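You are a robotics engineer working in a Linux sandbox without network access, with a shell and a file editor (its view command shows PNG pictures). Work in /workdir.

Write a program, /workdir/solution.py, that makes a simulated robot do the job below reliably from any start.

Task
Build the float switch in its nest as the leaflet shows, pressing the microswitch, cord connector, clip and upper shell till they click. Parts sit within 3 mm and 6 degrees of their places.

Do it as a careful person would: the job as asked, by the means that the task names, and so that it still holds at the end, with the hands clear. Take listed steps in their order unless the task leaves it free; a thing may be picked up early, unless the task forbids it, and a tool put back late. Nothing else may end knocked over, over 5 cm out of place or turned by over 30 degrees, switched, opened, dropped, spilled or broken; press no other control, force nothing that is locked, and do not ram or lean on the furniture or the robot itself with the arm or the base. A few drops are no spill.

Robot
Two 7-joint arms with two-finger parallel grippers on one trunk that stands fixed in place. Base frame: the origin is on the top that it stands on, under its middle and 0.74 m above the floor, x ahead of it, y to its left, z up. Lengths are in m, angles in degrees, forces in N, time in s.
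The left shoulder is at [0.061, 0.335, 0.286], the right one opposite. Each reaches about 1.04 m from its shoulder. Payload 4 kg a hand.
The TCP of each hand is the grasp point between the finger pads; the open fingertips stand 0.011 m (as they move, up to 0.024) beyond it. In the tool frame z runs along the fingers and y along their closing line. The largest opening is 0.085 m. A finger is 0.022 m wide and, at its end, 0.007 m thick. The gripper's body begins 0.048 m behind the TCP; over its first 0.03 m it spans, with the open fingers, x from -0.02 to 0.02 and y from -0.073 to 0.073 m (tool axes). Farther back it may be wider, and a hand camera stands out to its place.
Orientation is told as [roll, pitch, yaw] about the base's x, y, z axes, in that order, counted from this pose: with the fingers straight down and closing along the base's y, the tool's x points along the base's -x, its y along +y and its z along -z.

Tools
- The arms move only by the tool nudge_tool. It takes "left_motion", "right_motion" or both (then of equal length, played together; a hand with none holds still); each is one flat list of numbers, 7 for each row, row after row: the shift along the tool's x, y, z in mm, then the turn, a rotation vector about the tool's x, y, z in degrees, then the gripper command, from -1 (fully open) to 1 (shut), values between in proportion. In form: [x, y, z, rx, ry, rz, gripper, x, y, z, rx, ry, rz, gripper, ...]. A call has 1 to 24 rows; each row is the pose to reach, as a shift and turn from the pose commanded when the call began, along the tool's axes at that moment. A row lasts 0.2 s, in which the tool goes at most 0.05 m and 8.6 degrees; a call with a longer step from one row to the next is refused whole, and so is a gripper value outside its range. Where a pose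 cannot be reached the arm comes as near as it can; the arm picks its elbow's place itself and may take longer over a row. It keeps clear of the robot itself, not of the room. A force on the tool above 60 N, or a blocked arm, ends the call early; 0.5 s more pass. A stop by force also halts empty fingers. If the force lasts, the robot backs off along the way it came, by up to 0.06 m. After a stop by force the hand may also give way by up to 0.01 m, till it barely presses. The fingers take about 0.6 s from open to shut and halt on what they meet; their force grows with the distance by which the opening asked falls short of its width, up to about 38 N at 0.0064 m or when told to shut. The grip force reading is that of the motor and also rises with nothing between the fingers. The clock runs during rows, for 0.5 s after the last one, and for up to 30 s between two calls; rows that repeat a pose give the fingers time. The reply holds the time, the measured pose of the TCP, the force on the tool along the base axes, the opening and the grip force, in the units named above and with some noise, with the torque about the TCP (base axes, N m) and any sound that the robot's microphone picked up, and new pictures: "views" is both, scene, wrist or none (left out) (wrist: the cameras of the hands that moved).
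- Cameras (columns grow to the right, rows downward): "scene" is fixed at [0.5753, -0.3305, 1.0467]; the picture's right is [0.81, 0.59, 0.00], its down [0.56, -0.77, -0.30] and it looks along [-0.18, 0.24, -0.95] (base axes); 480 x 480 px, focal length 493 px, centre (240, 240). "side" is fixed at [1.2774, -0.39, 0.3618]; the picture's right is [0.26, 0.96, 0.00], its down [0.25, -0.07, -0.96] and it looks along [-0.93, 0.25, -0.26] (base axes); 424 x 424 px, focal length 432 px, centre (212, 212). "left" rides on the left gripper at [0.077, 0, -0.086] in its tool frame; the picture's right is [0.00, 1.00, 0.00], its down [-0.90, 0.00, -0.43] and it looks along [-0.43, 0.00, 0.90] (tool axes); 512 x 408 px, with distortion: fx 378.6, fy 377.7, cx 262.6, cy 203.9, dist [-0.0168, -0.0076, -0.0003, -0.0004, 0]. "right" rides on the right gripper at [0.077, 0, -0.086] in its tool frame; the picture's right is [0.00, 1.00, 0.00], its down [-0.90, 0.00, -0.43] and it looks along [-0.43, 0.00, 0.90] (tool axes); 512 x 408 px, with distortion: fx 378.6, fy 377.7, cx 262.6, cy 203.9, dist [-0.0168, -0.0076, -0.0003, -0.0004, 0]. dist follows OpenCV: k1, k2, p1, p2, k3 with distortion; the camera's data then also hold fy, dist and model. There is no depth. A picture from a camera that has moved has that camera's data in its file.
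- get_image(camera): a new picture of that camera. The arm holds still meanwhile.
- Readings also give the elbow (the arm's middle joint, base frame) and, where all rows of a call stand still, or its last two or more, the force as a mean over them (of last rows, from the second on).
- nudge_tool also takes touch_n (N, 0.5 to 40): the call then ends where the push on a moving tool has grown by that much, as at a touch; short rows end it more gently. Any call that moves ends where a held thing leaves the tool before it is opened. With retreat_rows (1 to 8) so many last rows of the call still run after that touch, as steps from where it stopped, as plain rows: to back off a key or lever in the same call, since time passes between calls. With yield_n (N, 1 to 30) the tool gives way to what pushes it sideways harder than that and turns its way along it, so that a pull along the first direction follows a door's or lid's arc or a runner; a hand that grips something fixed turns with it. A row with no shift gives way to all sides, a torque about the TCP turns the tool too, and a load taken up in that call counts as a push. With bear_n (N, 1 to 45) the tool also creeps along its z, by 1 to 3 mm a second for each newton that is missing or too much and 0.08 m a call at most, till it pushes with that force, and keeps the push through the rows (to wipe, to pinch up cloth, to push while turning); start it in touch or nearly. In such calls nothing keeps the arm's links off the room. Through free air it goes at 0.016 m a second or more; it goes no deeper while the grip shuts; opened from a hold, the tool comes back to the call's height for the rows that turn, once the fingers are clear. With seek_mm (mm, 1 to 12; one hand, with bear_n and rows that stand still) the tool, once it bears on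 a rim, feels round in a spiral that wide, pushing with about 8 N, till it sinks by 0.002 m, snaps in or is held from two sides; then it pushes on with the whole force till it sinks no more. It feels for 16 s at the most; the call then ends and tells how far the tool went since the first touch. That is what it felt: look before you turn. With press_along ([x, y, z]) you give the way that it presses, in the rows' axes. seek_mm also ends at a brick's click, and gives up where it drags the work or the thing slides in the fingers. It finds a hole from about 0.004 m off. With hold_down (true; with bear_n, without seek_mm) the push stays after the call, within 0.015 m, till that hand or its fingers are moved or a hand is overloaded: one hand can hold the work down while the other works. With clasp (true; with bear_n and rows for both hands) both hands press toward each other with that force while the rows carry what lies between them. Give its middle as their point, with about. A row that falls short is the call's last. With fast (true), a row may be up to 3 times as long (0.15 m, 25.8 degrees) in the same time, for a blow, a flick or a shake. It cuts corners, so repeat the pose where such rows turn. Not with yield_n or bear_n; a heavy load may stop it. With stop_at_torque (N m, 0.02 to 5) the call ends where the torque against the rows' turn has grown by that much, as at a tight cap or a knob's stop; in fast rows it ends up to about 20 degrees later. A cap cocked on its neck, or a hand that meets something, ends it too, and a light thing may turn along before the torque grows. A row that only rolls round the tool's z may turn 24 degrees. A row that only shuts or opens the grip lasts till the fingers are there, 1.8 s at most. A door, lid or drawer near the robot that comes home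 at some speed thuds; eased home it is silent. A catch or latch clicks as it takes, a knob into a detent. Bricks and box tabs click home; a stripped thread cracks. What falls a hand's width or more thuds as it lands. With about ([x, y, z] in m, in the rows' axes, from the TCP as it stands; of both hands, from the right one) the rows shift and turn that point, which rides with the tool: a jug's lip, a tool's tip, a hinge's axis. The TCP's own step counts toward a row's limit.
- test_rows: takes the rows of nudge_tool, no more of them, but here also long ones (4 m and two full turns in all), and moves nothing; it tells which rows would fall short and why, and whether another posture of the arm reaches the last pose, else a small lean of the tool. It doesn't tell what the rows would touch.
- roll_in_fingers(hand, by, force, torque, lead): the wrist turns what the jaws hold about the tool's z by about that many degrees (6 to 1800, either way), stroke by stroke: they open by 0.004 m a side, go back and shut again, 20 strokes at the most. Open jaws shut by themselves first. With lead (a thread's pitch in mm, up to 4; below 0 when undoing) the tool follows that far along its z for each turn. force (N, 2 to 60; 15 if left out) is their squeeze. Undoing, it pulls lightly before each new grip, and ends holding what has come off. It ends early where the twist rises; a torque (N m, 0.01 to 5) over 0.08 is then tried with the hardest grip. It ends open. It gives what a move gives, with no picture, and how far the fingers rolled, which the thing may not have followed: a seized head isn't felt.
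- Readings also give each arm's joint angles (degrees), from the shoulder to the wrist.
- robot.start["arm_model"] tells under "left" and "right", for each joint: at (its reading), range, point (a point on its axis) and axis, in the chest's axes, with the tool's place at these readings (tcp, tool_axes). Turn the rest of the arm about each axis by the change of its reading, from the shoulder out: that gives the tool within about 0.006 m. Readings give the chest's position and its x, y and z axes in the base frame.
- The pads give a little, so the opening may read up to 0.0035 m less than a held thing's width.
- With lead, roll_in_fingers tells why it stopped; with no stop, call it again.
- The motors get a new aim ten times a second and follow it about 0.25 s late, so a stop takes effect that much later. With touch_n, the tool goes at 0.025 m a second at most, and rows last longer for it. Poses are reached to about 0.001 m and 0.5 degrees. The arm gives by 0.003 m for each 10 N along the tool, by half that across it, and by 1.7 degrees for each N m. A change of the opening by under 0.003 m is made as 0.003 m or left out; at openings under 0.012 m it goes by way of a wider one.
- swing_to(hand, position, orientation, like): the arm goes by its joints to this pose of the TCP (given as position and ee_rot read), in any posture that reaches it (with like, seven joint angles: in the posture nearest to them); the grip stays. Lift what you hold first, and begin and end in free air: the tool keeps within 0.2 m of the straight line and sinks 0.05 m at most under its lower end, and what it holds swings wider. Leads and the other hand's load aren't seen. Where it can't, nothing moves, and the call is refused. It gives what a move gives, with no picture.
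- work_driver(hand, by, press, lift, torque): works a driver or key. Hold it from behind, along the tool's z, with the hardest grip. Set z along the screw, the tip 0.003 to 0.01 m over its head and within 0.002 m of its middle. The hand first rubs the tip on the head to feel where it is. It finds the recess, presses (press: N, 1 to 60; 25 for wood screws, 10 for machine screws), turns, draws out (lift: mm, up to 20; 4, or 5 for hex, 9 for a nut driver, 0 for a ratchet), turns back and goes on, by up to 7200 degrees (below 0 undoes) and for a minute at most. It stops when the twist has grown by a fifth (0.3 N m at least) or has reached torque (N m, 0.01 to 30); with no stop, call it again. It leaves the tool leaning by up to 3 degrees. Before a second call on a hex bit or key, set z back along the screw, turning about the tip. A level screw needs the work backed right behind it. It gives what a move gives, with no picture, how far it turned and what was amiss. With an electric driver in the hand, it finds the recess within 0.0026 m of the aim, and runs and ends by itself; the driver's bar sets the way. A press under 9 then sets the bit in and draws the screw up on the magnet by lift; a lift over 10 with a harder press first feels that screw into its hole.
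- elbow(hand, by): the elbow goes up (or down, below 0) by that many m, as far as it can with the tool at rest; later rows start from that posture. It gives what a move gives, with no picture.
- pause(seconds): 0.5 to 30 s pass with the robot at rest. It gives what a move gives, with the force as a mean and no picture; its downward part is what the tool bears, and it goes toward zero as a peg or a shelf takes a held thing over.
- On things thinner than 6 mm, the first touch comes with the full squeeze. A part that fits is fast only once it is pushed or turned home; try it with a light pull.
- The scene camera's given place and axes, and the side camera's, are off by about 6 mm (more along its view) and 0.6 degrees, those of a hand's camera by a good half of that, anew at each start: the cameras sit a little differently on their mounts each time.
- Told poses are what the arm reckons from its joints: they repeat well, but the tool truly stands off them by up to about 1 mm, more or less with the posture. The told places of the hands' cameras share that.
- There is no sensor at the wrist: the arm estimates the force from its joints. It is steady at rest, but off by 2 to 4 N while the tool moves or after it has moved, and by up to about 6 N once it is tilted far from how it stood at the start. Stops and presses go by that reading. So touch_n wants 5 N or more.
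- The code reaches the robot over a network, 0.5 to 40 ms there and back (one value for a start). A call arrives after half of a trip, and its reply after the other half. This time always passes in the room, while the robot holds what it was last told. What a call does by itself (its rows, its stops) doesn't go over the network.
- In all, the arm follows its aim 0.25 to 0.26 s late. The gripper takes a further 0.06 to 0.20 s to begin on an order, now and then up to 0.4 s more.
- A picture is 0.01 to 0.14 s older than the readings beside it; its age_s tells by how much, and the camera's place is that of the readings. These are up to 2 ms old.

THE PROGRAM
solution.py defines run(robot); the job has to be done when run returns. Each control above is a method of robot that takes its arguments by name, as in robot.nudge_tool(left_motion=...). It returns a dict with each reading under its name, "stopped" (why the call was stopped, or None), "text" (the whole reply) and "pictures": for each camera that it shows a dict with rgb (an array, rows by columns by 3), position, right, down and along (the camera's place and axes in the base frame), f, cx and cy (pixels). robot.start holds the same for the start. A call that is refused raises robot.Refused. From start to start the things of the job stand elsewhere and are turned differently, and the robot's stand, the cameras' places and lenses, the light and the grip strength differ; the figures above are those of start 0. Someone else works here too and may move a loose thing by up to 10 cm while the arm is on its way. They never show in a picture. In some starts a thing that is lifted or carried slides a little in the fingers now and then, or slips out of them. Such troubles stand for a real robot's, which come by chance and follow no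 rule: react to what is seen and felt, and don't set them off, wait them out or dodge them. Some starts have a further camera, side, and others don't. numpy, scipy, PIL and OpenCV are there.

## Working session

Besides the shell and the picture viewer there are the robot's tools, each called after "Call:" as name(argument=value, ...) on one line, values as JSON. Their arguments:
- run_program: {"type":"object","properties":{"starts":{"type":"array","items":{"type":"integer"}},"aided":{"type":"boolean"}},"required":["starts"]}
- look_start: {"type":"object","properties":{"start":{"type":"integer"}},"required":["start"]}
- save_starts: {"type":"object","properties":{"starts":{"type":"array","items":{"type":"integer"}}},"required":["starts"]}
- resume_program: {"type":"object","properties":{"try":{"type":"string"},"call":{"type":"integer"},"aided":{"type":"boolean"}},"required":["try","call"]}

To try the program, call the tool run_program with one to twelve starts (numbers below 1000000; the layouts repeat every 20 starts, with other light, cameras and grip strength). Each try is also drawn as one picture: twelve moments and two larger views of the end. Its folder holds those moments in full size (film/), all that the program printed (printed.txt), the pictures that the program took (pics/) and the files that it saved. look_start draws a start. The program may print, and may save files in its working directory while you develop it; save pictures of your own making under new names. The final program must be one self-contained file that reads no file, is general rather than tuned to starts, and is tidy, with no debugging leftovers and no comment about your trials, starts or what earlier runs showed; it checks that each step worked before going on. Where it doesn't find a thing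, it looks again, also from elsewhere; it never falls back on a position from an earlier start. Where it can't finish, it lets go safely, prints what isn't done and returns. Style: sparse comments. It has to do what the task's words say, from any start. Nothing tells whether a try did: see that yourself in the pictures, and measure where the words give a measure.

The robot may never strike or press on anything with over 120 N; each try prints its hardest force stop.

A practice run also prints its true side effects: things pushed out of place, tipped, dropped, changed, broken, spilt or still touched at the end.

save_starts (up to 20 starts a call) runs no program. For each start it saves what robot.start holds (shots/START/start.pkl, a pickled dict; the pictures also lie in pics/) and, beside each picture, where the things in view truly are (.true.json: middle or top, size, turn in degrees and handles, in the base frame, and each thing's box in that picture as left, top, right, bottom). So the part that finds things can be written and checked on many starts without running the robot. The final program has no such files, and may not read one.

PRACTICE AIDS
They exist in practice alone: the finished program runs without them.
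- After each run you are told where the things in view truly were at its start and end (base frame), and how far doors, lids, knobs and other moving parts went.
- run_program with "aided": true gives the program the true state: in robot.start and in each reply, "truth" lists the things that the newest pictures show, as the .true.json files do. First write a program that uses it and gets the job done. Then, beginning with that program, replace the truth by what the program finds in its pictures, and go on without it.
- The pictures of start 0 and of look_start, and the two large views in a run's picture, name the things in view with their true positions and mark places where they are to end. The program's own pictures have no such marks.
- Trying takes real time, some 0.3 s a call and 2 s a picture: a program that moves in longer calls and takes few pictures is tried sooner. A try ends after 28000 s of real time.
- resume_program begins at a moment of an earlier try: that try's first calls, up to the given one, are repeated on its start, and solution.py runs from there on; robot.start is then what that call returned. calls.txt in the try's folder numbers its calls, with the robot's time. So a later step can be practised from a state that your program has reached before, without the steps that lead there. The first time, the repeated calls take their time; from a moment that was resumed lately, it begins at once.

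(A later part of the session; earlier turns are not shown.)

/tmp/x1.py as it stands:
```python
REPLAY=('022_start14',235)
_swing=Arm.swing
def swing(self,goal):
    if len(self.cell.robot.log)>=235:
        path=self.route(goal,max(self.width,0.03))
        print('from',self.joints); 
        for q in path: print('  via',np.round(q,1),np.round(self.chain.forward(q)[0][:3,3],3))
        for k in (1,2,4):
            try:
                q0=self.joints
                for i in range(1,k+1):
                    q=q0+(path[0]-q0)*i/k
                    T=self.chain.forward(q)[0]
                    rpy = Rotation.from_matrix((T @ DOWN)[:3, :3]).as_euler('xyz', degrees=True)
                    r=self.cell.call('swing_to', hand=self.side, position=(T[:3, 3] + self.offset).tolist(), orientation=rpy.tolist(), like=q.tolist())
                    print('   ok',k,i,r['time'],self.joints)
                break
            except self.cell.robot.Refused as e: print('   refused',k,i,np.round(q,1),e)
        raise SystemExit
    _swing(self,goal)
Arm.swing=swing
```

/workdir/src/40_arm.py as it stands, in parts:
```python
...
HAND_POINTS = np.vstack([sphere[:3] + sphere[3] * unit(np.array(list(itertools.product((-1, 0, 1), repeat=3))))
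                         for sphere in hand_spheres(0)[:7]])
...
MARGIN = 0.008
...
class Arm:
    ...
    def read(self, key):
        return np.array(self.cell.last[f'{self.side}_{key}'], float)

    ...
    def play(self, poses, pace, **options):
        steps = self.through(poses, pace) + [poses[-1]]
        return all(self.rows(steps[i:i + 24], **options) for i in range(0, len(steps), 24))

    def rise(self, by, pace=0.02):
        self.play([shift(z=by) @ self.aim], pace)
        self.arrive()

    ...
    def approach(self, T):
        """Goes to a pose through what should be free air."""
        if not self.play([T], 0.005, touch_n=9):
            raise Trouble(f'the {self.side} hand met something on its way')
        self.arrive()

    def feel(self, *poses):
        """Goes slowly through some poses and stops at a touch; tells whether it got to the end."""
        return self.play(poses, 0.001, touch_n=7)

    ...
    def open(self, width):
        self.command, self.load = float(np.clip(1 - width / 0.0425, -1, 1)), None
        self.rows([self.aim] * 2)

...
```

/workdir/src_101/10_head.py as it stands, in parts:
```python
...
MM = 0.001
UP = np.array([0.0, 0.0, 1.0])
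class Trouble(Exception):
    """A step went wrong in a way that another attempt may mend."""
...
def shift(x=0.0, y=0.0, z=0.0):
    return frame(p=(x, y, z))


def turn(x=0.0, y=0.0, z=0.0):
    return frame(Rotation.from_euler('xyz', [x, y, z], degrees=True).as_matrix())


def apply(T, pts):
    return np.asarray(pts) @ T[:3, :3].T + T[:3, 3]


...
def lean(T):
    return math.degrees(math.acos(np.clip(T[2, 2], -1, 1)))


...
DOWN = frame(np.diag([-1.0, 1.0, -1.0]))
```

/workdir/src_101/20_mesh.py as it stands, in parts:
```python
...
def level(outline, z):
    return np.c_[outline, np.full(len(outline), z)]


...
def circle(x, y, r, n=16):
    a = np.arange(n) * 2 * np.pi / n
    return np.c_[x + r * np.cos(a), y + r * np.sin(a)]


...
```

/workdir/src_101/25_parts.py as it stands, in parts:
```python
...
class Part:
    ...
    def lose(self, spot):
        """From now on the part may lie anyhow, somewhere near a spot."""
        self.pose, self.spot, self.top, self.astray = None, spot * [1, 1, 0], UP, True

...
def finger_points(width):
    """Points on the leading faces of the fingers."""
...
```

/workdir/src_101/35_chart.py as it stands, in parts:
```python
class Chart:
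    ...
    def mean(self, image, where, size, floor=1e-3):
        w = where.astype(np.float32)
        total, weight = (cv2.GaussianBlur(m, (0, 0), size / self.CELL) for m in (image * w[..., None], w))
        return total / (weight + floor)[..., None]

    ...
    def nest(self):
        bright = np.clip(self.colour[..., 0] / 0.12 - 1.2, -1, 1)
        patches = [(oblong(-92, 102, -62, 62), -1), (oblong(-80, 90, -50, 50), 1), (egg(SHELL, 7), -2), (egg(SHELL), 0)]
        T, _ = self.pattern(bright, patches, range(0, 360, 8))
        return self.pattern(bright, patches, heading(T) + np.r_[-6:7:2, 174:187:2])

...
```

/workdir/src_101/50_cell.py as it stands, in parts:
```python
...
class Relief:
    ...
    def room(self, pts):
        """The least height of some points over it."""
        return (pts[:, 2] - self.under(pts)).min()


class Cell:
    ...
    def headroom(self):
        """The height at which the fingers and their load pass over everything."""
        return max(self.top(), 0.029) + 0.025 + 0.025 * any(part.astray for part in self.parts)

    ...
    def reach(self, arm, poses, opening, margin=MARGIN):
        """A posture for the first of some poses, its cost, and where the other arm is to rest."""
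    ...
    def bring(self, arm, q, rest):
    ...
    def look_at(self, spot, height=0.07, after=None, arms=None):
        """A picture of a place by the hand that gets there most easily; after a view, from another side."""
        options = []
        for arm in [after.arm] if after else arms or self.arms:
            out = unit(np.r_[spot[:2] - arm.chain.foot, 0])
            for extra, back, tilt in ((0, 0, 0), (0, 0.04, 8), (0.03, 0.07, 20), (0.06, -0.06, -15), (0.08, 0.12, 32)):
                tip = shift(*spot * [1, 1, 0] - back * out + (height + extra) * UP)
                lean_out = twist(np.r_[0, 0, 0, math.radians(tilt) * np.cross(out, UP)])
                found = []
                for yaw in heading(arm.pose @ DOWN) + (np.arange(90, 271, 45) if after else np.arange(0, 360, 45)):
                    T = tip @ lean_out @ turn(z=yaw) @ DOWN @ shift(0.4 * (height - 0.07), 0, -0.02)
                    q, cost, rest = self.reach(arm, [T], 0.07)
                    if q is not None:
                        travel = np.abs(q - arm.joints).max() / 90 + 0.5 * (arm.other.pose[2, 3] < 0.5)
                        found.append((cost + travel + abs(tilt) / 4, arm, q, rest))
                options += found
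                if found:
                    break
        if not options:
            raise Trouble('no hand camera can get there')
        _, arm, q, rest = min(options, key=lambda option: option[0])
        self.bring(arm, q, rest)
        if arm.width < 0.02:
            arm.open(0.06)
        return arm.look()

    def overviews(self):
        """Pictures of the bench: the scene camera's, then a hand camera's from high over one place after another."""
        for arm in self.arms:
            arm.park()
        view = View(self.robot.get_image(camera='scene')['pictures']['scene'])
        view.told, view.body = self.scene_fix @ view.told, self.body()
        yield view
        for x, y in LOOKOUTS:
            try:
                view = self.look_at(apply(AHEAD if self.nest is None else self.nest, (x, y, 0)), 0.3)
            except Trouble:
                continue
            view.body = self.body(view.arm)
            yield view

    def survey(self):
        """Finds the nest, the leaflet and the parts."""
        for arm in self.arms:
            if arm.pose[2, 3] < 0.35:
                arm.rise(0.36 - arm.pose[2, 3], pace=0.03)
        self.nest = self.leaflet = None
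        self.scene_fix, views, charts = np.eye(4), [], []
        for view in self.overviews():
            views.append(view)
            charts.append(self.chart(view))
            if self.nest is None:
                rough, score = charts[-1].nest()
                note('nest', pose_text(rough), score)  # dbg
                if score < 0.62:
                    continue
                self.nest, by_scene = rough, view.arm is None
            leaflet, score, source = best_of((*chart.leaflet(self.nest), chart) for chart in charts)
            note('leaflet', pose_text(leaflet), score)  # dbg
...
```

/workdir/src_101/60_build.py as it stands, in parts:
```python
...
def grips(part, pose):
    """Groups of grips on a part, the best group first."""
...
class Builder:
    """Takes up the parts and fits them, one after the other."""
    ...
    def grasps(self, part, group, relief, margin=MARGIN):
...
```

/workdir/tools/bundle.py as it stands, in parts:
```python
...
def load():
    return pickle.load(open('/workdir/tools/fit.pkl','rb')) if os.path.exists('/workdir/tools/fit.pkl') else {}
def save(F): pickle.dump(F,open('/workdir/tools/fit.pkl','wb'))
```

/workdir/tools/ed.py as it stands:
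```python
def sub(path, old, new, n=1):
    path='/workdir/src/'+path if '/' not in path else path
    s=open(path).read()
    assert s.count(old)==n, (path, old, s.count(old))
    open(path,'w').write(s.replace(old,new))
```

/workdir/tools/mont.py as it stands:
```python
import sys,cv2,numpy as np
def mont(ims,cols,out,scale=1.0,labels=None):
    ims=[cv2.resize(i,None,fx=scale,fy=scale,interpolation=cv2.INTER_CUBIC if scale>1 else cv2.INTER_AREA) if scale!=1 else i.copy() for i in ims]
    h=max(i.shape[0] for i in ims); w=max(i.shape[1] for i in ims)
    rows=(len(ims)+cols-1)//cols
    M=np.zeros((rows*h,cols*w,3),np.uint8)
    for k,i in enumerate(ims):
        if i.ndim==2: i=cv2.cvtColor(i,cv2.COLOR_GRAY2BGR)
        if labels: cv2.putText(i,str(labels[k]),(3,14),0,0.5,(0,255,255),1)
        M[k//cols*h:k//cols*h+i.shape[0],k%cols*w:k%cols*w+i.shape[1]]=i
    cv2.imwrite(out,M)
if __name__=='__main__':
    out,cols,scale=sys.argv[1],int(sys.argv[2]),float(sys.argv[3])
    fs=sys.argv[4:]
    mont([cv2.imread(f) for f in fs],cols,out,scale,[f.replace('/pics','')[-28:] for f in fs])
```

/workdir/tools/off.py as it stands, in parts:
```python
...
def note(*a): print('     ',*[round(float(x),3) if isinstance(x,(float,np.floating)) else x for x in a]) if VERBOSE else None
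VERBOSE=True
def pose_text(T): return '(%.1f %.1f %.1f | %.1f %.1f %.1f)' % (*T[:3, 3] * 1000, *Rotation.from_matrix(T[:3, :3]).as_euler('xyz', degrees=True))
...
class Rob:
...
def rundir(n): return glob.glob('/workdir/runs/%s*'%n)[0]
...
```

View /workdir/runs/101_start240/film.png

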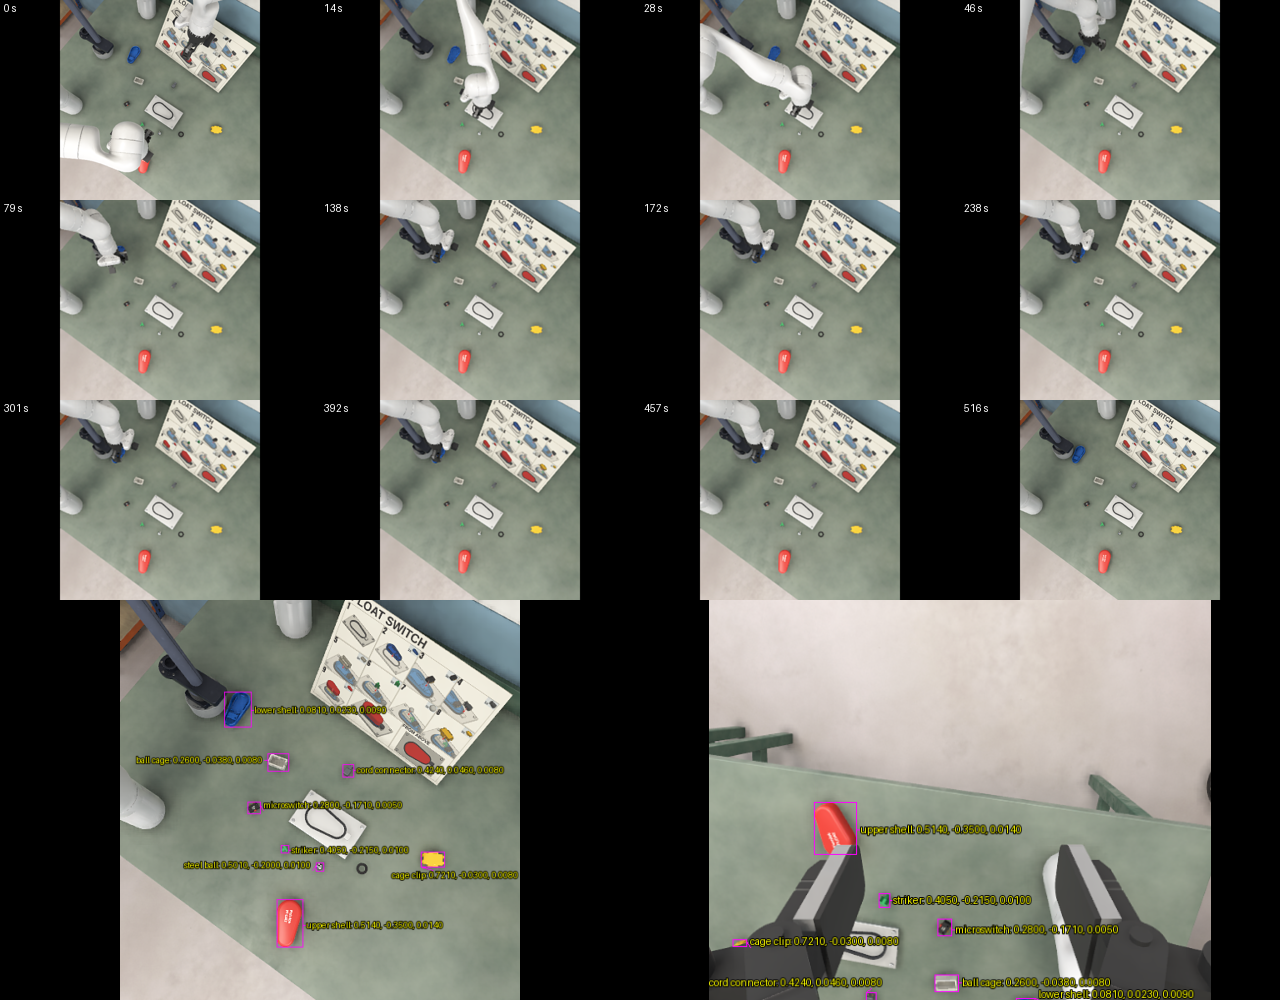

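```bash
cd /workdir && cat tools/build.py tools/x1.py; sed -n 1,200p tools/dbg.py | cut -c1-170; sed -n 1,40p tools/off.py | cut -c1-170; ls shots | head -5
```

```text
import glob,sys,re
src=''.join(open(f).read() for f in sorted(glob.glob('/workdir/src/*.py')))
if 'final' in sys.argv:
    src=''.join(l for l in src.splitlines(True) if not l.rstrip().endswith('# dbg'))
else:
    src+=open('/workdir/tools/dbg.py').read()
    for f in sys.argv[1:]: src+=open(f).read()
compile(src,'solution.py','exec')
open('/workdir/solution.py','w').write(src); print(len(src.splitlines()),'lines')
REPLAY=('087_start193',182)


import pickle, time as _time
np.set_printoptions(precision=4, suppress=True, linewidth=170)
def note(*a):
    line = ' '.join(str(round(float(x), 3) if isinstance(x, (float, np.floating)) else x) for x in a)
    with open('notes.txt', 'a') as f: f.write(line + '\n')
    if line.startswith(('TROUBLE no click', 'END')): print(line[:110], flush=True)
def pose_text(T):
    return '(%.1f %.1f %.1f | %.1f %.1f %.1f)' % (*T[:3, 3] * 1000, *Rotation.from_matrix(T[:3, :3]).as_euler('xyz', degrees=True))
_TRUTH = {}
VERBOSE = False
def truth_text(cell, p):
    t = _TRUTH.get(p.name.replace('clip', 'cage clip'))
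    if not t: return ''
    c = apply(inv(cell.nest @ SEAT), t['centre']) * 1000
    return 'TRUE c(%.1f %.1f %.1f) yaw %.0f tilt %s z %s' % (*c, wrap(t['yaw'] - heading(cell.nest)), t['tilt'], t['foot_top_z'])
def truth_world(p):
    t = _TRUTH.get(p.name.replace('clip', 'cage clip'))
    return '' if not t else 'TRUE c(%.1f %.1f %.1f) yaw %s tilt %s z %s' % (*np.multiply(t['centre'], 1000), t['yaw'], t['tilt'], t['foot_top_z'])
_KEYS = ('hardest press', 'stops so far', 'time', 'left_', 'right_', 'left joints', 'right joints', 'chest', 'picture', 'truth')
def trace(cell, name, a):
    extra = [l for l in cell.last['text'].split('\n') if l and not l.startswith(_KEYS)]
    if extra: note('   [%s t=%.1f]' % (name, cell.last['time']), ' / '.join(extra)[:400])
_run = run
_CASES = []
_astray = Cell.recognise_astray
def _spy_astray(cell, view, part):
    case = dict(part=part.name, first=len(cell.robot.log) - 1, nest=cell.nest, leaflet=cell.leaflet, side=view.arm.side,
                parts={p.name: (p.pose, p.spot) for p in cell.parts}, built=[p.name for p in cell.built], mount=view.arm.mount)
    t0 = _time.process_time()
    T = _astray(cell, view, part)
    case.update(second=len(cell.robot.log) - 1, found=T, truth=_TRUTH.get(part.name.replace('clip', 'cage clip')))
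    note('astray took', _time.process_time() - t0, 'views', case['first'], case['second'])
    _CASES.append(case)
    return T
Cell.recognise_astray = _spy_astray
REPLAY = None
class _Spy:
    def __init__(s, robot):
        s.r = robot; s.start = robot.start; s.Refused = robot.Refused; s.log = []; s.old = []
        if REPLAY:
            import glob
            s.start, old = pickle.load(open(glob.glob('/workdir/runs/' + REPLAY[0])[0] + '/log.pkl', 'rb'))
            s.old = old[:REPLAY[1]]
    def __getattr__(s, k):
        def f(**a):
            if len(s.log) < len(s.old):
                k0, a0, o = s.old[len(s.log)]
                if k0 != k: raise SystemExit('replay diverged at %d: %s / %s' % (len(s.log), k0, k))
                if len(s.log) == len(s.old) - 1: note('>>>>> LIVE')
            else:
                o = getattr(s.r, k)(**a)
            for t in o.get('truth', []) or []: _TRUTH[t['name']] = t
            s.log.append((k, a, o))
            return o
        return f
def run(robot):
    spy = _Spy(robot); t0 = _time.time()
    try:
        _run(spy)
    finally:
        note('END sim time', max([o.get('time', 0) for _, _, o in spy.log] + [0]), 'calls', len(spy.log), 'real', round(_time.time() - t0))
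        pickle.dump(_CASES, open('cases.pkl', 'wb'))
        pickle.dump((dict(spy.start), spy.log), open('log.pkl', 'wb'))
# offline harness for the astray cases of a run
import sys,pickle,glob,time,os
sys.path.insert(0,'/workdir/tools')
from mont import mont
src=''.join(open(f).read() for f in sorted(glob.glob('/workdir/'+os.environ.get('SRC','src')+'/*.py')))
exec(compile(src,'src','exec'))
exec('def draw'+open('/workdir/tools/lib.py').read().split('def draw')[1])
np.set_printoptions(precision=3,suppress=True,linewidth=170)
def note(*a): print('     ',*[round(float(x),3) if isinstance(x,(float,np.floating)) else x for x in a]) if VERBOSE else None
VERBOSE=True
def pose_text(T): return '(%.1f %.1f %.1f | %.1f %.1f %.1f)' % (*T[:3, 3] * 1000, *Rotation.from_matrix(T[:3, :3]).as_euler('xyz', degrees=True))
def truth_world(p): return ''
def truth_text(c,p): return ''
def trace(*a): pass
class Rob:
    class Refused(Exception): pass
def rundir(n): return glob.glob('/workdir/runs/%s*'%n)[0]
def setup(start,log,case):
    r=Rob(); r.start=start; r.log=[]; b=Builder(r); cell=b.cell
    cell.nest,cell.leaflet=case['nest'],case['leaflet']; cell.surveyed=cell.nest
    for p in cell.parts: p.pose,p.spot=case['parts'][p.name]
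    cell.built=[p for n in case['built'] for p in cell.parts if p.name==n]
    arm=next(a for a in cell.arms if a.side==case['side']); arm.mount=case['mount']
    def view(i):
        cell.last=next(o for _,_,o in log[i::-1] if 'left_width' in o)
        return View(log[i][2]['pictures'][arm.side],arm)
    second=view(case['second']); first=view(case['first'])
    cell.look_at=lambda *a,**k: second
    return b,cell,next(p for p in cell.parts if p.name==case['part']),first,second
def cases(n):
    d=rundir(n); start,log=pickle.load(open(d+'/log.pkl','rb'))
    for c in pickle.load(open(d+'/cases.pkl','rb')): yield c,setup(start,log,c)
def sheet(ims,path='/workdir/view/a.png',n=4,size=300):
    ims=[cv2.resize(i,(size,size),interpolation=cv2.INTER_AREA) for i in ims]
    while len(ims)%n: ims.append(np.zeros((size,size,3),np.uint8))
    cv2.imwrite(path,np.vstack([np.hstack(ims[i:i+n]) for i in range(0,len(ims),n)]))
class FakeArm:
    def __init__(s,p): s.width,s.mount,s.side,s.stray,s.cell,s.lift=p['width'],p['mount'],p['side'],np.eye(4),None,0.0
def mkview(p): return View(p['pic'],FakeArm(p))
def dataset(name): return pickle.load(open('/workdir/view/set_%s.pkl'%name.replace(' ','_'),'rb'))
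0
1
10
1000
1001
```

```bash
cd /workdir && python3 -c "
from PIL import Image
ims=[Image.open('runs/101_start240/pics/%03d_right.png'%k) for k in (37,39,43,47)]
W=Image.new('RGB',(1024,816))
for i,im in enumerate(ims): W.paste(im,((i%2)*512,(i//2)*408))
W.save('view/m240.png')"
```

```text
(no output)
```

View /workdir/view/m240.png

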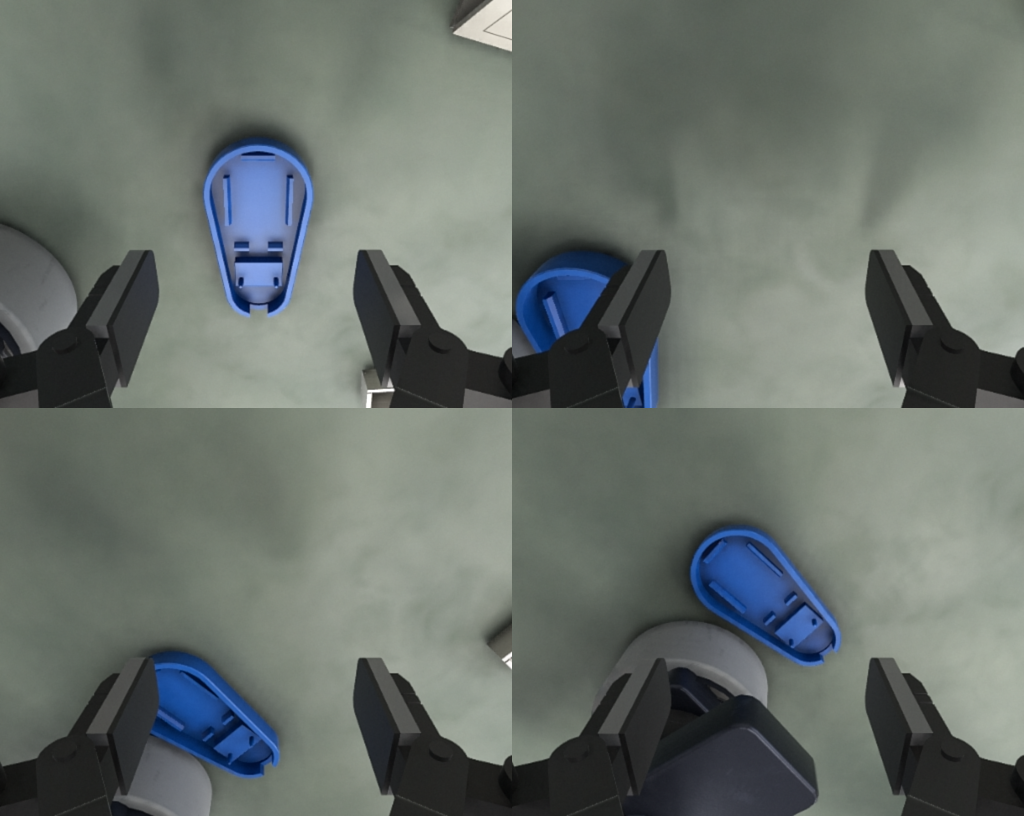

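```bash
cd /workdir && python3 - <<'EOF'
exec(open('tools/ed.py').read())
sub('60_build', '''        if not options:
            part.lose(part.spot)
            raise Trouble(f'no hand can get at the {part.name}')
        return options[-1]
''', '''        if not options:
            body = apply(part.pose, part.model.vertices)
            part.lose(part.spot)
            if body[:, 2].min() < 0.003:
                self.drag(part, body, relief)
            raise Trouble(f'no hand could grip the {part.name} where it lay')
        return options[-1]

    def pulls(self, part, body, relief):
        """Shifts over free bench that take a part away from the robot's feet, toward the nest if they can."""
        feet = np.array([(0, 0), *(arm.chain.foot for arm in self.cell.arms)])
        length, outward = 0.012 if part.round else 0.05, part.spot - self.cell.nest[:3, 3]
        for pull in sorted(level(circle(0, 0, length, 12), 0), key=lambda pull: pull @ outward):
            before, after = (np.linalg.norm(feet - p[:2], axis=1).min() for p in (part.spot, part.spot + pull))
            swept = np.vstack([body + share * pull for share in (0.3, 0.65, 1)])
            if after > min(before + 0.6 * length, 0.15) and not relief.under(swept).any():
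                yield pull

    def drags(self, part, body, relief):
        """Ways for shut fingers that lean along a pull to come down on a part: arm, posture, rest, poses, pull."""
        cell, top = self.cell, body[:, 2].max()
        hand = np.vstack([finger_points(0), HAND_POINTS])
        for tilt, pull, yaw, arm in itertools.product(range(0, 61, 15), self.pulls(part, body, relief),
                                                      (0, 180, 90, 270), cell.arms):
            tool = turn(y=tilt, z=math.degrees(math.atan2(pull[1], pull[0]))) @ turn(z=yaw) @ DOWN
            pts = apply(tool, hand)
            tool = shift(*part.spot - pts[pts[:, 2] < pts[:, 2].min() + MM].mean(0)) @ tool
            poses = [shift(*share * pull + z * UP) @ tool
                     for share, z in ((1, cell.headroom()), (0, top + 0.008), (0, 0.002), (1, 0.002))]
            if all(relief.room(apply(T, hand)) > 0 for T in poses):
                q, _, rest = cell.reach(arm, poses, 0)
                if q is not None:
                    yield arm, q, rest, poses[1:3], pull

    def drag(self, part, body, relief):
        """Draws a part into the open under the fingertips, if there is a way."""
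        for arm, q, rest, (over, under), pull in itertools.islice(self.drags(part, body, relief), 1):
            note('drag', arm.side, pose_text(over @ DOWN), pull / MM)  # dbg
            arm.open(0)
            self.cell.bring(arm, q, rest)
            arm.approach(over)
            if not arm.feel(under):
                note('drag touch', pose_text(arm.pose @ DOWN), arm.read('contact_force'))  # dbg
                arm.play([shift(z=-0.001) @ arm.aim, shift(*pull - 0.001 * UP) @ arm.aim], 0.003)
                note('drag end', pose_text(arm.pose @ DOWN), arm.read('contact_force'))  # dbg
                part.spot = part.spot + pull
            arm.rise((over - arm.aim)[2, 3], pace=0.002)
''')
EOF
cat tools/ed.py; awk 'length>120 && !/# dbg/' src/*.py
cat > tools/dragcov.py <<'EOF'
import sys; sys.argv,args=sys.argv[:1],sys.argv[1:]
exec(open('/workdir/tools/off.py').read()); VERBOSE=False
start,log=pickle.load(open(rundir('100_start220')+'/log.pkl','rb'))
r=Rob(); r.start=start; r.log=[]; b=Builder(r); cell=b.cell
cell.last=next(o for _,_,o in log[::-1] if 'left_width' in o)
cell.nest=shift(0.45,-0.1); cell.leaflet=shift(0.43,0.19)
rng=np.random.default_rng(int(args[0]))
feet=[(np.zeros(2),0.052),(cell.arms[0].chain.foot,0.048)]
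for name in args[1:]:
    part=next(p for p in cell.parts if p.name.endswith(name))
    for k in range(14):
        foot,rad=feet[k%7>4]
        a=np.radians(rng.uniform(-110,110) if k%7<5 else rng.uniform(-20,130)); want=rng.uniform(0.002,0.03); yaw=0 if part.round else rng.uniform(0,360)
        for d in np.arange(0.05,0.2,0.001):
            pose=shift(*(foot+d*np.array([np.cos(a),np.sin(a)])))@turn(z=yaw)
            body=apply(pose,part.model.vertices)
            if np.linalg.norm(body[:,:2]-foot,axis=1).min()-rad>want and np.linalg.norm(apply(pose,part.model.middle)[:2]-foot)>rad+0.015: break
        part.pose,part.spot=pose,apply(pose,part.model.middle)*[1,1,0]
        relief=cell.relief(part); t=time.time()
        g=next((g for margin in (MARGIN,0) for group in grips(part,pose) for g in b.grasps(part,group,relief,margin)),None)
        t1=time.time(); txt='grasp %s'%(g.grip.tilt,) if g else 'NONE'
        if not g:
            d_=next(b.drags(part,body,relief),None)
            txt+=' -> NO DRAG' if d_ is None else ' -> drag %s lean %.0f pull %s'%(d_[0].side,lean(d_[3][0]@DOWN),np.round(d_[4][:2]*1000))
        print(part.name,'at',np.round(part.spot[:2]*1000),'yaw %.0f gap %.0f'%(yaw,want*1000),txt,'%.0fs %.0fs'%(t1-t,time.time()-t1),flush=True)
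    part.pose=part.spot=None
EOF
(OMP_NUM_THREADS=1 timeout 560 python3 tools/dragcov.py 1 'lower shell' ball > view/dc1.txt 2>&1 &  OMP_NUM_THREADS=1 timeout 560 python3 tools/dragcov.py 2 microswitch clip > view/dc2.txt 2>&1; wait); cat view/dc1.txt view/dc2.txt
```

```text
def sub(path, old, new, n=1):
    path='/workdir/src/'+path if '/' not in path else path
    s=open(path).read()
    assert s.count(old)==n, (path, old, s.count(old))
    open(path,'w').write(s.replace(old,new))
lower shell at [122.   5.] yaw 52 gap 29 grasp (40, 12) 12s 0s
lower shell at [-15. 101.] yaw 152 gap 11 grasp (24, 6) 11s 0s
lower shell at [31. 94.] yaw 198 gap 13 grasp (-16, 0) 1s 0s
lower shell at [ -26. -108.] yaw 194 gap 23 grasp (8, -12) 10s 0s
lower shell at [ 95. -73.] yaw 109 gap 24 grasp (-8, 0) 0s 0s
Traceback (most recent call last):
  File "/workdir/tools/dragcov.py", line 23, in <module>
    d_=next(b.drags(part,body,relief),None)
            ^^^^^^^
AttributeError: 'Builder' object has no attribute 'drags'
microswitch at [ 45. -59.] yaw 293 gap 10 grasp (32, 0) 9s 0s
microswitch at [  0. -83.] yaw 262 gap 19 grasp (16, 0) 1s 0s
microswitch at [ 25. -63.] yaw 99 gap 4 grasp (-16, 0) 16s 0s
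microswitch at [67. 47.] yaw 54 gap 18 grasp (32, 0) 18s 0s
microswitch at [ 82. -22.] yaw 152 gap 21 grasp (-48, 0) 21s 0s
microswitch at [  83. -244.] yaw 246 gap 29 grasp (-24, 0) 1s 0s
microswitch at [ 114. -285.] yaw 125 gap 7 grasp (32, 0) 6s 0s
microswitch at [94.  3.] yaw 279 gap 27 grasp (-32, 0) 25s 0s
microswitch at [ 71. -60.] yaw 170 gap 28 grasp (-16, 0) 24s 0s
Traceback (most recent call last):
  File "/workdir/tools/dragcov.py", line 23, in <module>
    d_=next(b.drags(part,body,relief),None)
            ^^^^^^^
AttributeError: 'Builder' object has no attribute 'drags'Traceback (most recent call last):
  File "<stdin>", line 2, in <module>
  File "<string>", line 3, in sub
FileNotFoundError: [Errno 2] No such file or directory: '/workdir/src/60_build'
```

```bash
cd /workdir && python3 - <<'EOF'
exec(open('tools/ed.py').read())
sub('60_build.py', '''        if not options:
            part.lose(part.spot)
            raise Trouble(f'no hand can get at the {part.name}')
        return options[-1]
''', '''        if not options:
            body = apply(part.pose, part.model.vertices)
            part.lose(part.spot)
            if body[:, 2].min() < 0.003:
                self.drag(part, body, relief)
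            raise Trouble(f'no hand could grip the {part.name} where it lay')
        return options[-1]

    def pulls(self, part, body, relief):
        """Shifts over free bench that take a part away from the robot's feet, toward the nest if they can."""
        feet = np.array([(0, 0), *(arm.chain.foot for arm in self.cell.arms)])
        length, outward = 0.012 if part.round else 0.05, part.spot - self.cell.nest[:3, 3]
        for pull in sorted(level(circle(0, 0, length, 12), 0), key=lambda pull: pull @ outward):
            before, after = (np.linalg.norm(feet - p[:2], axis=1).min() for p in (part.spot, part.spot + pull))
            swept = np.vstack([body + share * pull for share in (0.3, 0.65, 1)])
            if after > min(before + 0.6 * length, 0.15) and not relief.under(swept).any():
                yield pull

    def drags(self, part, body, relief):
        """Ways for shut fingers that lean along a pull to come down on a part: arm, posture, rest, poses, pull."""
        cell, top = self.cell, body[:, 2].max()
        hand = np.vstack([finger_points(0), HAND_POINTS])
        for tilt, pull, yaw, arm in itertools.product(range(0, 61, 15), self.pulls(part, body, relief),
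                                                      (0, 180, 90, 270), cell.arms):
            tool = turn(y=tilt, z=math.degrees(math.atan2(pull[1], pull[0]))) @ turn(z=yaw) @ DOWN
            pts = apply(tool, hand)
            tool = shift(*part.spot - pts[pts[:, 2] < pts[:, 2].min() + MM].mean(0)) @ tool
            poses = [shift(*share * pull + z * UP) @ tool
                     for share, z in ((1, cell.headroom()), (0, top + 0.008), (0, 0.002), (1, 0.002))]
            if all(relief.room(apply(T, hand)) > 0 for T in poses):
                q, _, rest = cell.reach(arm, poses, 0)
                if q is not None:
                    yield arm, q, rest, poses[1:3], pull

    def drag(self, part, body, relief):
        """Draws a part into the open under the fingertips, if there is a way."""
        for arm, q, rest, (over, under), pull in itertools.islice(self.drags(part, body, relief), 1):
            note('drag', arm.side, pose_text(over @ DOWN), pull / MM)  # dbg
            arm.open(0)
            self.cell.bring(arm, q, rest)
            arm.approach(over)
            if not arm.feel(under):
                note('drag touch', pose_text(arm.pose @ DOWN), arm.read('contact_force'))  # dbg
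                arm.play([shift(z=-0.001) @ arm.aim, shift(*pull - 0.001 * UP) @ arm.aim], 0.003)
                note('drag end', pose_text(arm.pose @ DOWN), arm.read('contact_force'))  # dbg
                part.spot = part.spot + pull
            arm.rise((over - arm.aim)[2, 3], pace=0.002)
''')
EOF
awk 'length>120 && !/# dbg/' src/*.py
(OMP_NUM_THREADS=1 timeout 560 python3 tools/dragcov.py 1 'lower shell' ball > view/dc1.txt 2>&1 &  OMP_NUM_THREADS=1 timeout 560 python3 tools/dragcov.py 2 microswitch clip > view/dc2.txt 2>&1; wait); cat view/dc1.txt view/dc2.txt
```

```text
lower shell at [122.   5.] yaw 52 gap 29 grasp (40, 12) 12s 0s
lower shell at [-15. 101.] yaw 152 gap 11 grasp (24, 6) 11s 0s
lower shell at [31. 94.] yaw 198 gap 13 grasp (-16, 0) 1s 0s
lower shell at [ -26. -108.] yaw 194 gap 23 grasp (8, -12) 11s 0s
lower shell at [ 95. -73.] yaw 109 gap 24 grasp (-8, 0) 0s 0s
lower shell at [ 108. -277.] yaw 145 gap 6 NONE -> drag right lean 45 pull [43. 25.] 19s 4s
lower shell at [ 133. -316.] yaw 270 gap 9 NONE -> drag right lean 45 pull [43. 25.] 17s 3s
lower shell at [ 74. -84.] yaw 353 gap 16 grasp (48, 6) 14s 0s
lower shell at [-19.  94.] yaw 195 gap 22 grasp (-48, 6) 20s 0s
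lower shell at [ 67. -78.] yaw 349 gap 6 grasp (40, 6) 30s 0s
lower shell at [97.  6.] yaw 224 gap 5 grasp (-24, 0) 2s 0s
lower shell at [45. 82.] yaw 330 gap 19 NONE -> drag right lean 15 pull [43. 25.] 28s 2s
lower shell at [ 173. -358.] yaw 165 gap 17 grasp (0, 6) 0s 0s
lower shell at [ 170. -350.] yaw 307 gap 20 grasp (40, 0) 1s 0s
steel ball at [67. 25.] yaw 0 gap 9 NONE -> NO DRAG 136s 10s
steel ball at [20. 75.] yaw 0 gap 16 grasp (16, 0) 10s 0s
steel ball at [85.  4.] yaw 0 gap 23 NONE -> NO DRAG 149s 12s
steel ball at [ 19. -85.] yaw 0 gap 25 grasp (-8, 0) 4s 0s
steel ball at [66. 56.] yaw 0 gap 24 grasp (24, 0) 20s 0s
steel ball at [ 141. -317.] yaw 0 gap 24 grasp (-32, 0) 15s 0s
steel ball at [ 122. -320.] yaw 0 gap 4 grasp (40, 0) 21s 0s
steel ball at [18. 86.] yaw 0 gap 26 grasp (8, 0) 5s 0s
microswitch at [ 45. -59.] yaw 293 gap 10 grasp (32, 0) 9s 0s
microswitch at [  0. -83.] yaw 262 gap 19 grasp (16, 0) 1s 0s
microswitch at [ 25. -63.] yaw 99 gap 4 grasp (-16, 0) 17s 0s
microswitch at [67. 47.] yaw 54 gap 18 grasp (32, 0) 19s 0s
microswitch at [ 82. -22.] yaw 152 gap 21 grasp (-48, 0) 22s 0s
microswitch at [  83. -244.] yaw 246 gap 29 grasp (-24, 0) 1s 0s
microswitch at [ 114. -285.] yaw 125 gap 7 grasp (32, 0) 6s 0s
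microswitch at [94.  3.] yaw 279 gap 27 grasp (-32, 0) 24s 0s
microswitch at [ 71. -60.] yaw 170 gap 28 grasp (-16, 0) 22s 0s
microswitch at [51. 47.] yaw 38 gap 5 NONE -> NO DRAG 29s 8s
microswitch at [ 39. -87.] yaw 245 gap 27 grasp (24, 0) 2s 0s
microswitch at [19. 86.] yaw 146 gap 20 grasp (16, 0) 5s 0s
microswitch at [ 105. -261.] yaw 310 gap 19 grasp (-24, 0) 5s 0s
microswitch at [ 121. -267.] yaw 221 gap 27 grasp (-24, 0) 1s 0s
clip at [29. 91.] yaw 249 gap 16 grasp (-8, 0) 0s 0s
clip at [ 73. -52.] yaw 78 gap 17 NONE -> drag left lean 30 pull [ 25. -43.] 44s 4s
clip at [  3. -83.] yaw 253 gap 3 grasp (16, 0) 1s 0s
clip at [103. -17.] yaw 301 gap 27 grasp (56, -18) 22s 0s
clip at [ 94. -44.] yaw 213 gap 29 grasp (-24, 0) 13s 0s
clip at [  52. -240.] yaw 71 gap 13 grasp (24, 0) 1s 0s
clip at [ 143. -322.] yaw 217 gap 7 grasp (-32, 0) 1s 0s
clip at [  7. -83.] yaw 300 gap 3 grasp (24, 0) 2s 0s
clip at [  3. -84.] yaw 176 gap 15 grasp (-16, 0) 12s 0s
clip at [83. 41.] yaw 337 gap 16 grasp (-32, 0) 16s 0s
clip at [56. 80.] yaw 222 gap 18 grasp (-16, 0) 1s 0s
clip at [100.   3.] yaw 82 gap 29 grasp (40, 0) 15s 0s
clip at [  70. -244.] yaw 15 gap 18 grasp (-24, 0) 10s 0s
clip at [ 146. -291.] yaw 282 gap 28 grasp (-40, -12) 4s 0s
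```

```bash
cd /workdir && python3 - <<'EOF'
exec(open('tools/ed.py').read())
sub('60_build.py', "            if body[:, 2].min() < 0.003:\n", "            if body[:, 2].min() < 0.003 and not part.round:\n")
sub('60_build.py', '''        length, outward = 0.012 if part.round else 0.05, part.spot - self.cell.nest[:3, 3]
        for pull in sorted(level(circle(0, 0, length, 12), 0), key=lambda pull: pull @ outward):
''', '''        outward = part.spot - self.cell.nest[:3, 3]
        for pull in sorted(level(circle(0, 0, 0.05, 12), 0), key=lambda pull: pull @ outward):
''')
sub('60_build.py', "min(before + 0.6 * length, 0.15)", "min(before + 0.03, 0.15)")
EOF
cat > tools/x_fresh.py <<'EOF'

_run_dbg = run
def run(robot):
    class R:
        Refused = robot.Refused
        def __getattr__(s, k): return getattr(robot, k)
    r = R(); start = dict(robot.pause(seconds=0.5))
    start['pictures'] = {c: robot.get_image(camera=c)['pictures'][c] for c in ('left', 'right')}
    print('arm_model' in robot.start)
    start['arm_model'] = robot.start.get('arm_model') or pickle.load(open('/workdir/runs/100_start220/log.pkl', 'rb'))[0]['arm_model']
    r.start = start
    _run_dbg(r)
EOF
python3 tools/build.py tools/x_fresh.py
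```

```text
2080 lines
```

Call:
resume_program(try="101_start240", call=36)

```text
start 240: the program ran to its end; ended at 1327 s after 287 calls; force stops 0; side effects: none; picture: runs/102_start240/film.png
truly, at the start (base frame, m): lower shell middle [0.15, 0.067, 0.009], turned -81.0 degrees; ball cage middle [0.26, -0.038, 0.008], turned 13.0 degrees; striker middle [0.405, -0.215, 0.01], turned -114.0 degrees; steel ball middle [0.501, -0.2, 0.01], turned -26.0 degrees; microswitch middle [0.28, -0.171, 0.005], turned 154.0 degrees; cord connector middle [0.424, 0.046, 0.008], turned -91.0 degrees; cage clip middle [0.721, -0.03, 0.008], turned 28.0 degrees; upper shell middle [0.514, -0.35, 0.014], turned -64.0 degrees; leaflet middle [0.433, 0.254, 0.133], turned -5.0 degrees
truly, at the end (base frame, m): lower shell middle [0.086, 0.014, 0.009], turned -80.0 degrees; ball cage middle [0.26, -0.038, 0.008], turned 13.0 degrees; striker middle [0.405, -0.215, 0.01], turned -114.0 degrees; steel ball middle [0.501, -0.2, 0.01], turned -26.0 degrees; microswitch middle [0.28, -0.171, 0.005], turned 154.0 degrees; cord connector middle [0.424, 0.046, 0.008], turned -91.0 degrees; cage clip middle [0.721, -0.03, 0.008], turned 28.0 degrees; upper shell middle [0.514, -0.35, 0.014], turned -64.0 degrees
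True
Trouble: no hand could grip the lower shell where it lay
Trouble: no hand could grip the lower shell where it lay
Trouble: no hand could grip the lower shell where it lay
Trouble: no hand could grip the lower shell where it lay
Trouble: no hand could grip the lower shell where it lay
Trouble: no hand could grip the lower shell where it lay
Trouble: no hand could grip the lower shell where it lay
Trouble: no hand could grip the lower shell where it lay
Trouble: no hand could grip the lower shell where it lay
Trouble: no hand could grip the lower shell where it lay
Trouble: no hand could grip the lower shell where it lay
Trouble: no hand could grip the lower shell where it lay
Trouble: no hand could grip the lower shell where it lay
Trouble: no hand could grip the lower shell where it lay
Trouble: no hand could grip the lower shell where it lay
Trouble: no hand could grip the lower shell where it lay
Not done: lower shell, microswitch, cord connector, ball cage, striker, steel ball, clip, upper shell
END sim time 1326.5 calls 284 real 1171
```

```bash
cd /workdir && grep -n -E 'drag|astray lower|TROUBLE|\[' runs/102_start240/notes.txt | cut -c1-190 | head -30
```

```text
3:mount left [-2.7647  1.7525  0.1408] [0.0839 0.1283 0.1511] 0.737
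4:mount left [-2.6873  1.8511  0.4985] [0.1213 0.0866 0.1324] 0.716
5:mount left [-2.6856  1.9986  0.8559] [0.1838 0.0878 0.1112] 0.688
6:mount left [-2.704   1.9406  0.4   ] [0.2004 0.1098 0.1558] 0.694
7:nest (452.1 -100.4 0.5 | -0.0 -0.0 -0.1) 0.815 [0.82, 0.35] left
8:spot lower shell [0.088  0.0316 0.    ] [0.9, 12.7]
9:spot microswitch [ 0.2811 -0.1662  0.    ] [0.3, 6.7, 7.8]
10:spot cord connector [0.4262 0.0477 0.    ] [0.1, 3.1, 4.0]
11:spot ball cage [ 0.2607 -0.0346  0.    ] [0.0, 2.7, 3.2]
12:spot striker [ 0.4037 -0.2114  0.    ] [0.4, 13.2]
13:spot steel ball [ 0.4986 -0.2     0.    ] [1.1, 2.8, 2.9]
14:spot clip [ 0.7196 -0.0324  0.    ] [1.2]
15:spot upper shell [ 0.5057 -0.3321  0.    ] [0.8, 15.7, 15.9]
16:mount right [ 2.1451  1.7108 -3.145 ] [-0.1098  0.1285  0.0161] 0.731
17:mount right [ 2.1687  1.6036 -3.5398] [-0.1261  0.1446  0.0739] 0.742
18:mount right [ 2.1507  1.7606 -3.2208] [-0.0707  0.1478  0.0588] 0.746
19:mount right [ 2.133   1.5518 -3.6942] [-0.1202  0.1501  0.0058] 0.767
20:nest (453.0 -100.0 -0.8 | -0.0 -0.0 -0.3) 0.682 [0.68, 0.29] right
23:drag right (97.0 23.9 46.8 | 0.0 60.0 0.0) [50.  0.  0.]
24:TROUBLE Trouble('no hand could grip the lower shell where it lay') 143.3 33
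26:guesses lower shell [10.25, 9.07, 7.93, 7.35, 7.21, 7.11, 6.93, 6.7]
27:astray lower shell score 28.784 share 0.79 [81.4 23.3  8. ] yaw -80.234 lean 0.03 
29:drag right (97.0 23.3 46.2 | 0.0 60.0 0.0) [50.  0.  0.]
30:TROUBLE Trouble('no hand could grip the lower shell where it lay') 218.6 49
32:guesses lower shell [10.4, 9.14, 7.98, 7.38, 7.36, 7.25, 6.95, 6.76]
33:astray lower shell score 29.207 share 0.797 [82.  22.3  8.4] yaw -80.258 lean 0.021 
35:drag right (97.5 22.3 46.6 | 0.0 60.0 0.0) [50.  0.  0.]
36:TROUBLE Trouble('no hand could grip the lower shell where it lay') 293.2 65
38:guesses lower shell [10.29, 9.05, 7.87, 7.38, 7.26, 7.0, 6.92, 6.61]
39:astray lower shell score 29.06 share 0.794 [82.1 22.4  8.4] yaw -80.268 lean 0.017 
```

```bash
cd /workdir && python3 - <<'EOF'
exec(open('tools/ed.py').read())
sub('60_build.py', "if not arm.feel(under):", "if not arm.feel(shift(z=-0.003) @ under):")
EOF
python3 tools/build.py tools/x_fresh.py
```

```text
2080 lines
```

Call:
resume_program(try="101_start240", call=36)

```text
start 240: the program ran to its end; ended at 1518 s after 510 calls; force stops 0; side effects: none; picture: runs/103_start240/film.png
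truly, at the start (base frame, m): lower shell middle [0.15, 0.067, 0.009], turned -81.0 degrees; ball cage middle [0.26, -0.038, 0.008], turned 13.0 degrees; striker middle [0.405, -0.215, 0.01], turned -114.0 degrees; steel ball middle [0.501, -0.2, 0.01], turned -26.0 degrees; microswitch middle [0.28, -0.171, 0.005], turned 154.0 degrees; cord connector middle [0.424, 0.046, 0.008], turned -91.0 degrees; cage clip middle [0.721, -0.03, 0.008], turned 28.0 degrees; upper shell middle [0.514, -0.35, 0.014], turned -64.0 degrees; leaflet middle [0.433, 0.254, 0.133], turned -5.0 degrees
truly, at the end (base frame, m): lower shell middle [0.452, -0.1, 0.017], turned 0.0 degrees; ball cage middle [0.434, -0.1, 0.02], turned 0.0 degrees; striker middle [0.455, -0.1, 0.025], turned 0.0 degrees; steel ball middle [0.431, -0.1, 0.024], turned -6.0 degrees; microswitch middle [0.474, -0.1, 0.023], turned 0.0 degrees; cord connector middle [0.51, -0.1, 0.022], turned 0.0 degrees; cage clip middle [0.434, -0.1, 0.032], turned 180.0 degrees; upper shell middle [0.452, -0.1, 0.032], turned 0.0 degrees
True
Trouble: no hand could grip the lower shell where it lay
Trouble: no hand could grip the lower shell where it lay
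Trouble: no hand could grip the lower shell where it lay
Trouble: no hand could grip the lower shell where it lay
Trouble: no hand could grip the lower shell where it lay
Trouble: no hand could grip the lower shell where it lay
Trouble: no hand could grip the lower shell where it lay
Trouble: no hand could grip the lower shell where it lay
Trouble: no hand could grip the lower shell where it lay
Trouble: no hand could grip the lower shell where it lay
Trouble: no hand could grip the lower shell where it lay
Trouble: no hand could grip the lower shell where it lay
The float switch is built.
END sim time 1518.2 calls 507 real 1346
```

```bash
cd /workdir && grep -n -E 'drag|astray lower|^grasp|\[(nudge|swing)' runs/103_start240/notes.txt | cut -c1-150 | head -36; grep -n -E '^(drag|grasp)' runs/103_start240/notes.txt | tail -16 | cut -c1-120
```

```text
23:drag right (97.3 23.8 47.0 | 0.0 60.0 0.0) [50.  0.  0.]
27:astray lower shell score 29.026 share 0.795 [81.3 23.4  7.8] yaw -80.203 lean 0.031 
29:drag right (96.9 23.4 46.0 | 0.0 60.0 0.0) [50.  0.  0.]
33:astray lower shell score 29.074 share 0.796 [81.5 23.1  8.2] yaw -80.222 lean 0.021 
35:drag right (97.1 23.1 46.4 | 0.0 60.0 0.0) [50.  0.  0.]
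39:astray lower shell score 28.99 share 0.795 [81.6 22.7  7.8] yaw -80.258 lean 0.038 
41:drag right (97.2 22.7 46.0 | 0.0 60.0 0.0) [50.  0.  0.]
45:astray lower shell score 29.028 share 0.794 [82.  22.4  8.5] yaw -80.276 lean 0.034 
47:drag right (97.6 22.4 46.6 | 0.0 60.0 0.0) [50.  0.  0.]
51:astray lower shell score 28.743 share 0.79 [81.9 21.7  7.8] yaw -80.308 lean 0.034 
53:drag right (97.5 21.7 46.0 | 0.0 60.0 0.0) [50.  0.  0.]
57:astray lower shell score 29.322 share 0.758 [82.3 20.7  8.5] yaw -80.464 lean 0.047 
59:drag right (97.9 20.7 46.6 | 0.0 60.0 0.0) [50.  0.  0.]
63:astray lower shell score 29.455 share 0.76 [82.2 20.3  8. ] yaw -80.515 lean 0.067 
65:drag right (97.8 20.3 46.2 | 0.0 60.0 0.0) [50.  0.  0.]
69:astray lower shell score 29.429 share 0.759 [82.6 19.8  7.8] yaw -80.511 lean 0.033 
71:drag right (98.2 19.8 46.0 | 0.0 60.0 0.0) [50.  0.  0.]
75:astray lower shell score 29.286 share 0.756 [82.6 19.5  7.8] yaw -80.573 lean 0.05 
77:drag right (98.2 19.5 46.0 | 0.0 60.0 0.0) [50.  0.  0.]
81:astray lower shell score 29.216 share 0.757 [83.4 18.   8. ] yaw -80.668 lean 0.033 
83:drag right (99.0 18.0 46.2 | 0.0 60.0 0.0) [50.  0.  0.]
87:astray lower shell score 25.224 share 0.728 [82.9 17.5  8.6] yaw -80.722 lean 0.033 
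89:drag right (98.4 17.5 46.8 | 0.0 60.0 0.0) [50.  0.  0.]
90:   [nudge_tool t=1034.4] stopped in row 4 (right hand): the force on the tool changed by as much as was asked; the commanded pose now lies on the r
91:drag touch (98.2 17.6 24.6 | -0.2 60.3 -0.2) [ 3.1  0.9 -3. ]
92:drag end (147.6 17.9 24.9 | -0.2 60.5 -0.1) [0.  1.1 0.1]
96:astray lower shell score 29.79 share 0.746 [131.6  17.2   8.1] yaw -80.58 lean 0.009 
98:grasp (-32, -6) False right width 0.052 lie 0.0
105:astray lower shell score 31.954 share 0.794 [206.5  43.    7.9] yaw 179.539 lean 0.044 
107:grasp (0, 0) True left width 0.052 lie None
124:grasp (0, 0) True left width 0.028 lie None
145:   [nudge_tool t=1210.1] heard: snap
149:grasp (0, 0) True right width 0.016 lie None
164:   [nudge_tool t=1259.1] stopped in row 13 (right hand): the force on the tool changed by as much as was asked; the commanded pose now lies on the
169:   [nudge_tool t=1263.9] heard: snap
173:grasp (0, 0) True right width 0.027 lie None
71:drag right (98.2 19.8 46.0 | 0.0 60.0 0.0) [50.  0.  0.]
77:drag right (98.2 19.5 46.0 | 0.0 60.0 0.0) [50.  0.  0.]
83:drag right (99.0 18.0 46.2 | 0.0 60.0 0.0) [50.  0.  0.]
89:drag right (98.4 17.5 46.8 | 0.0 60.0 0.0) [50.  0.  0.]
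91:drag touch (98.2 17.6 24.6 | -0.2 60.3 -0.2) [ 3.1  0.9 -3. ]
92:drag end (147.6 17.9 24.9 | -0.2 60.5 -0.1) [0.  1.1 0.1]
98:grasp (-32, -6) False right width 0.052 lie 0.0
107:grasp (0, 0) True left width 0.052 lie None
124:grasp (0, 0) True left width 0.028 lie None
149:grasp (0, 0) True right width 0.016 lie None
173:grasp (0, 0) True right width 0.027 lie None
190:grasp (0, 0) True left width 0.018 lie None
207:grasp (0, 0) True right width 0.019 lie None
224:grasp (8, 0) False right width 0.033 lie 0.0
233:grasp (0, 0) True right width 0.033 lie None
256:grasp (0, 0) True right width 0.057 lie None
```

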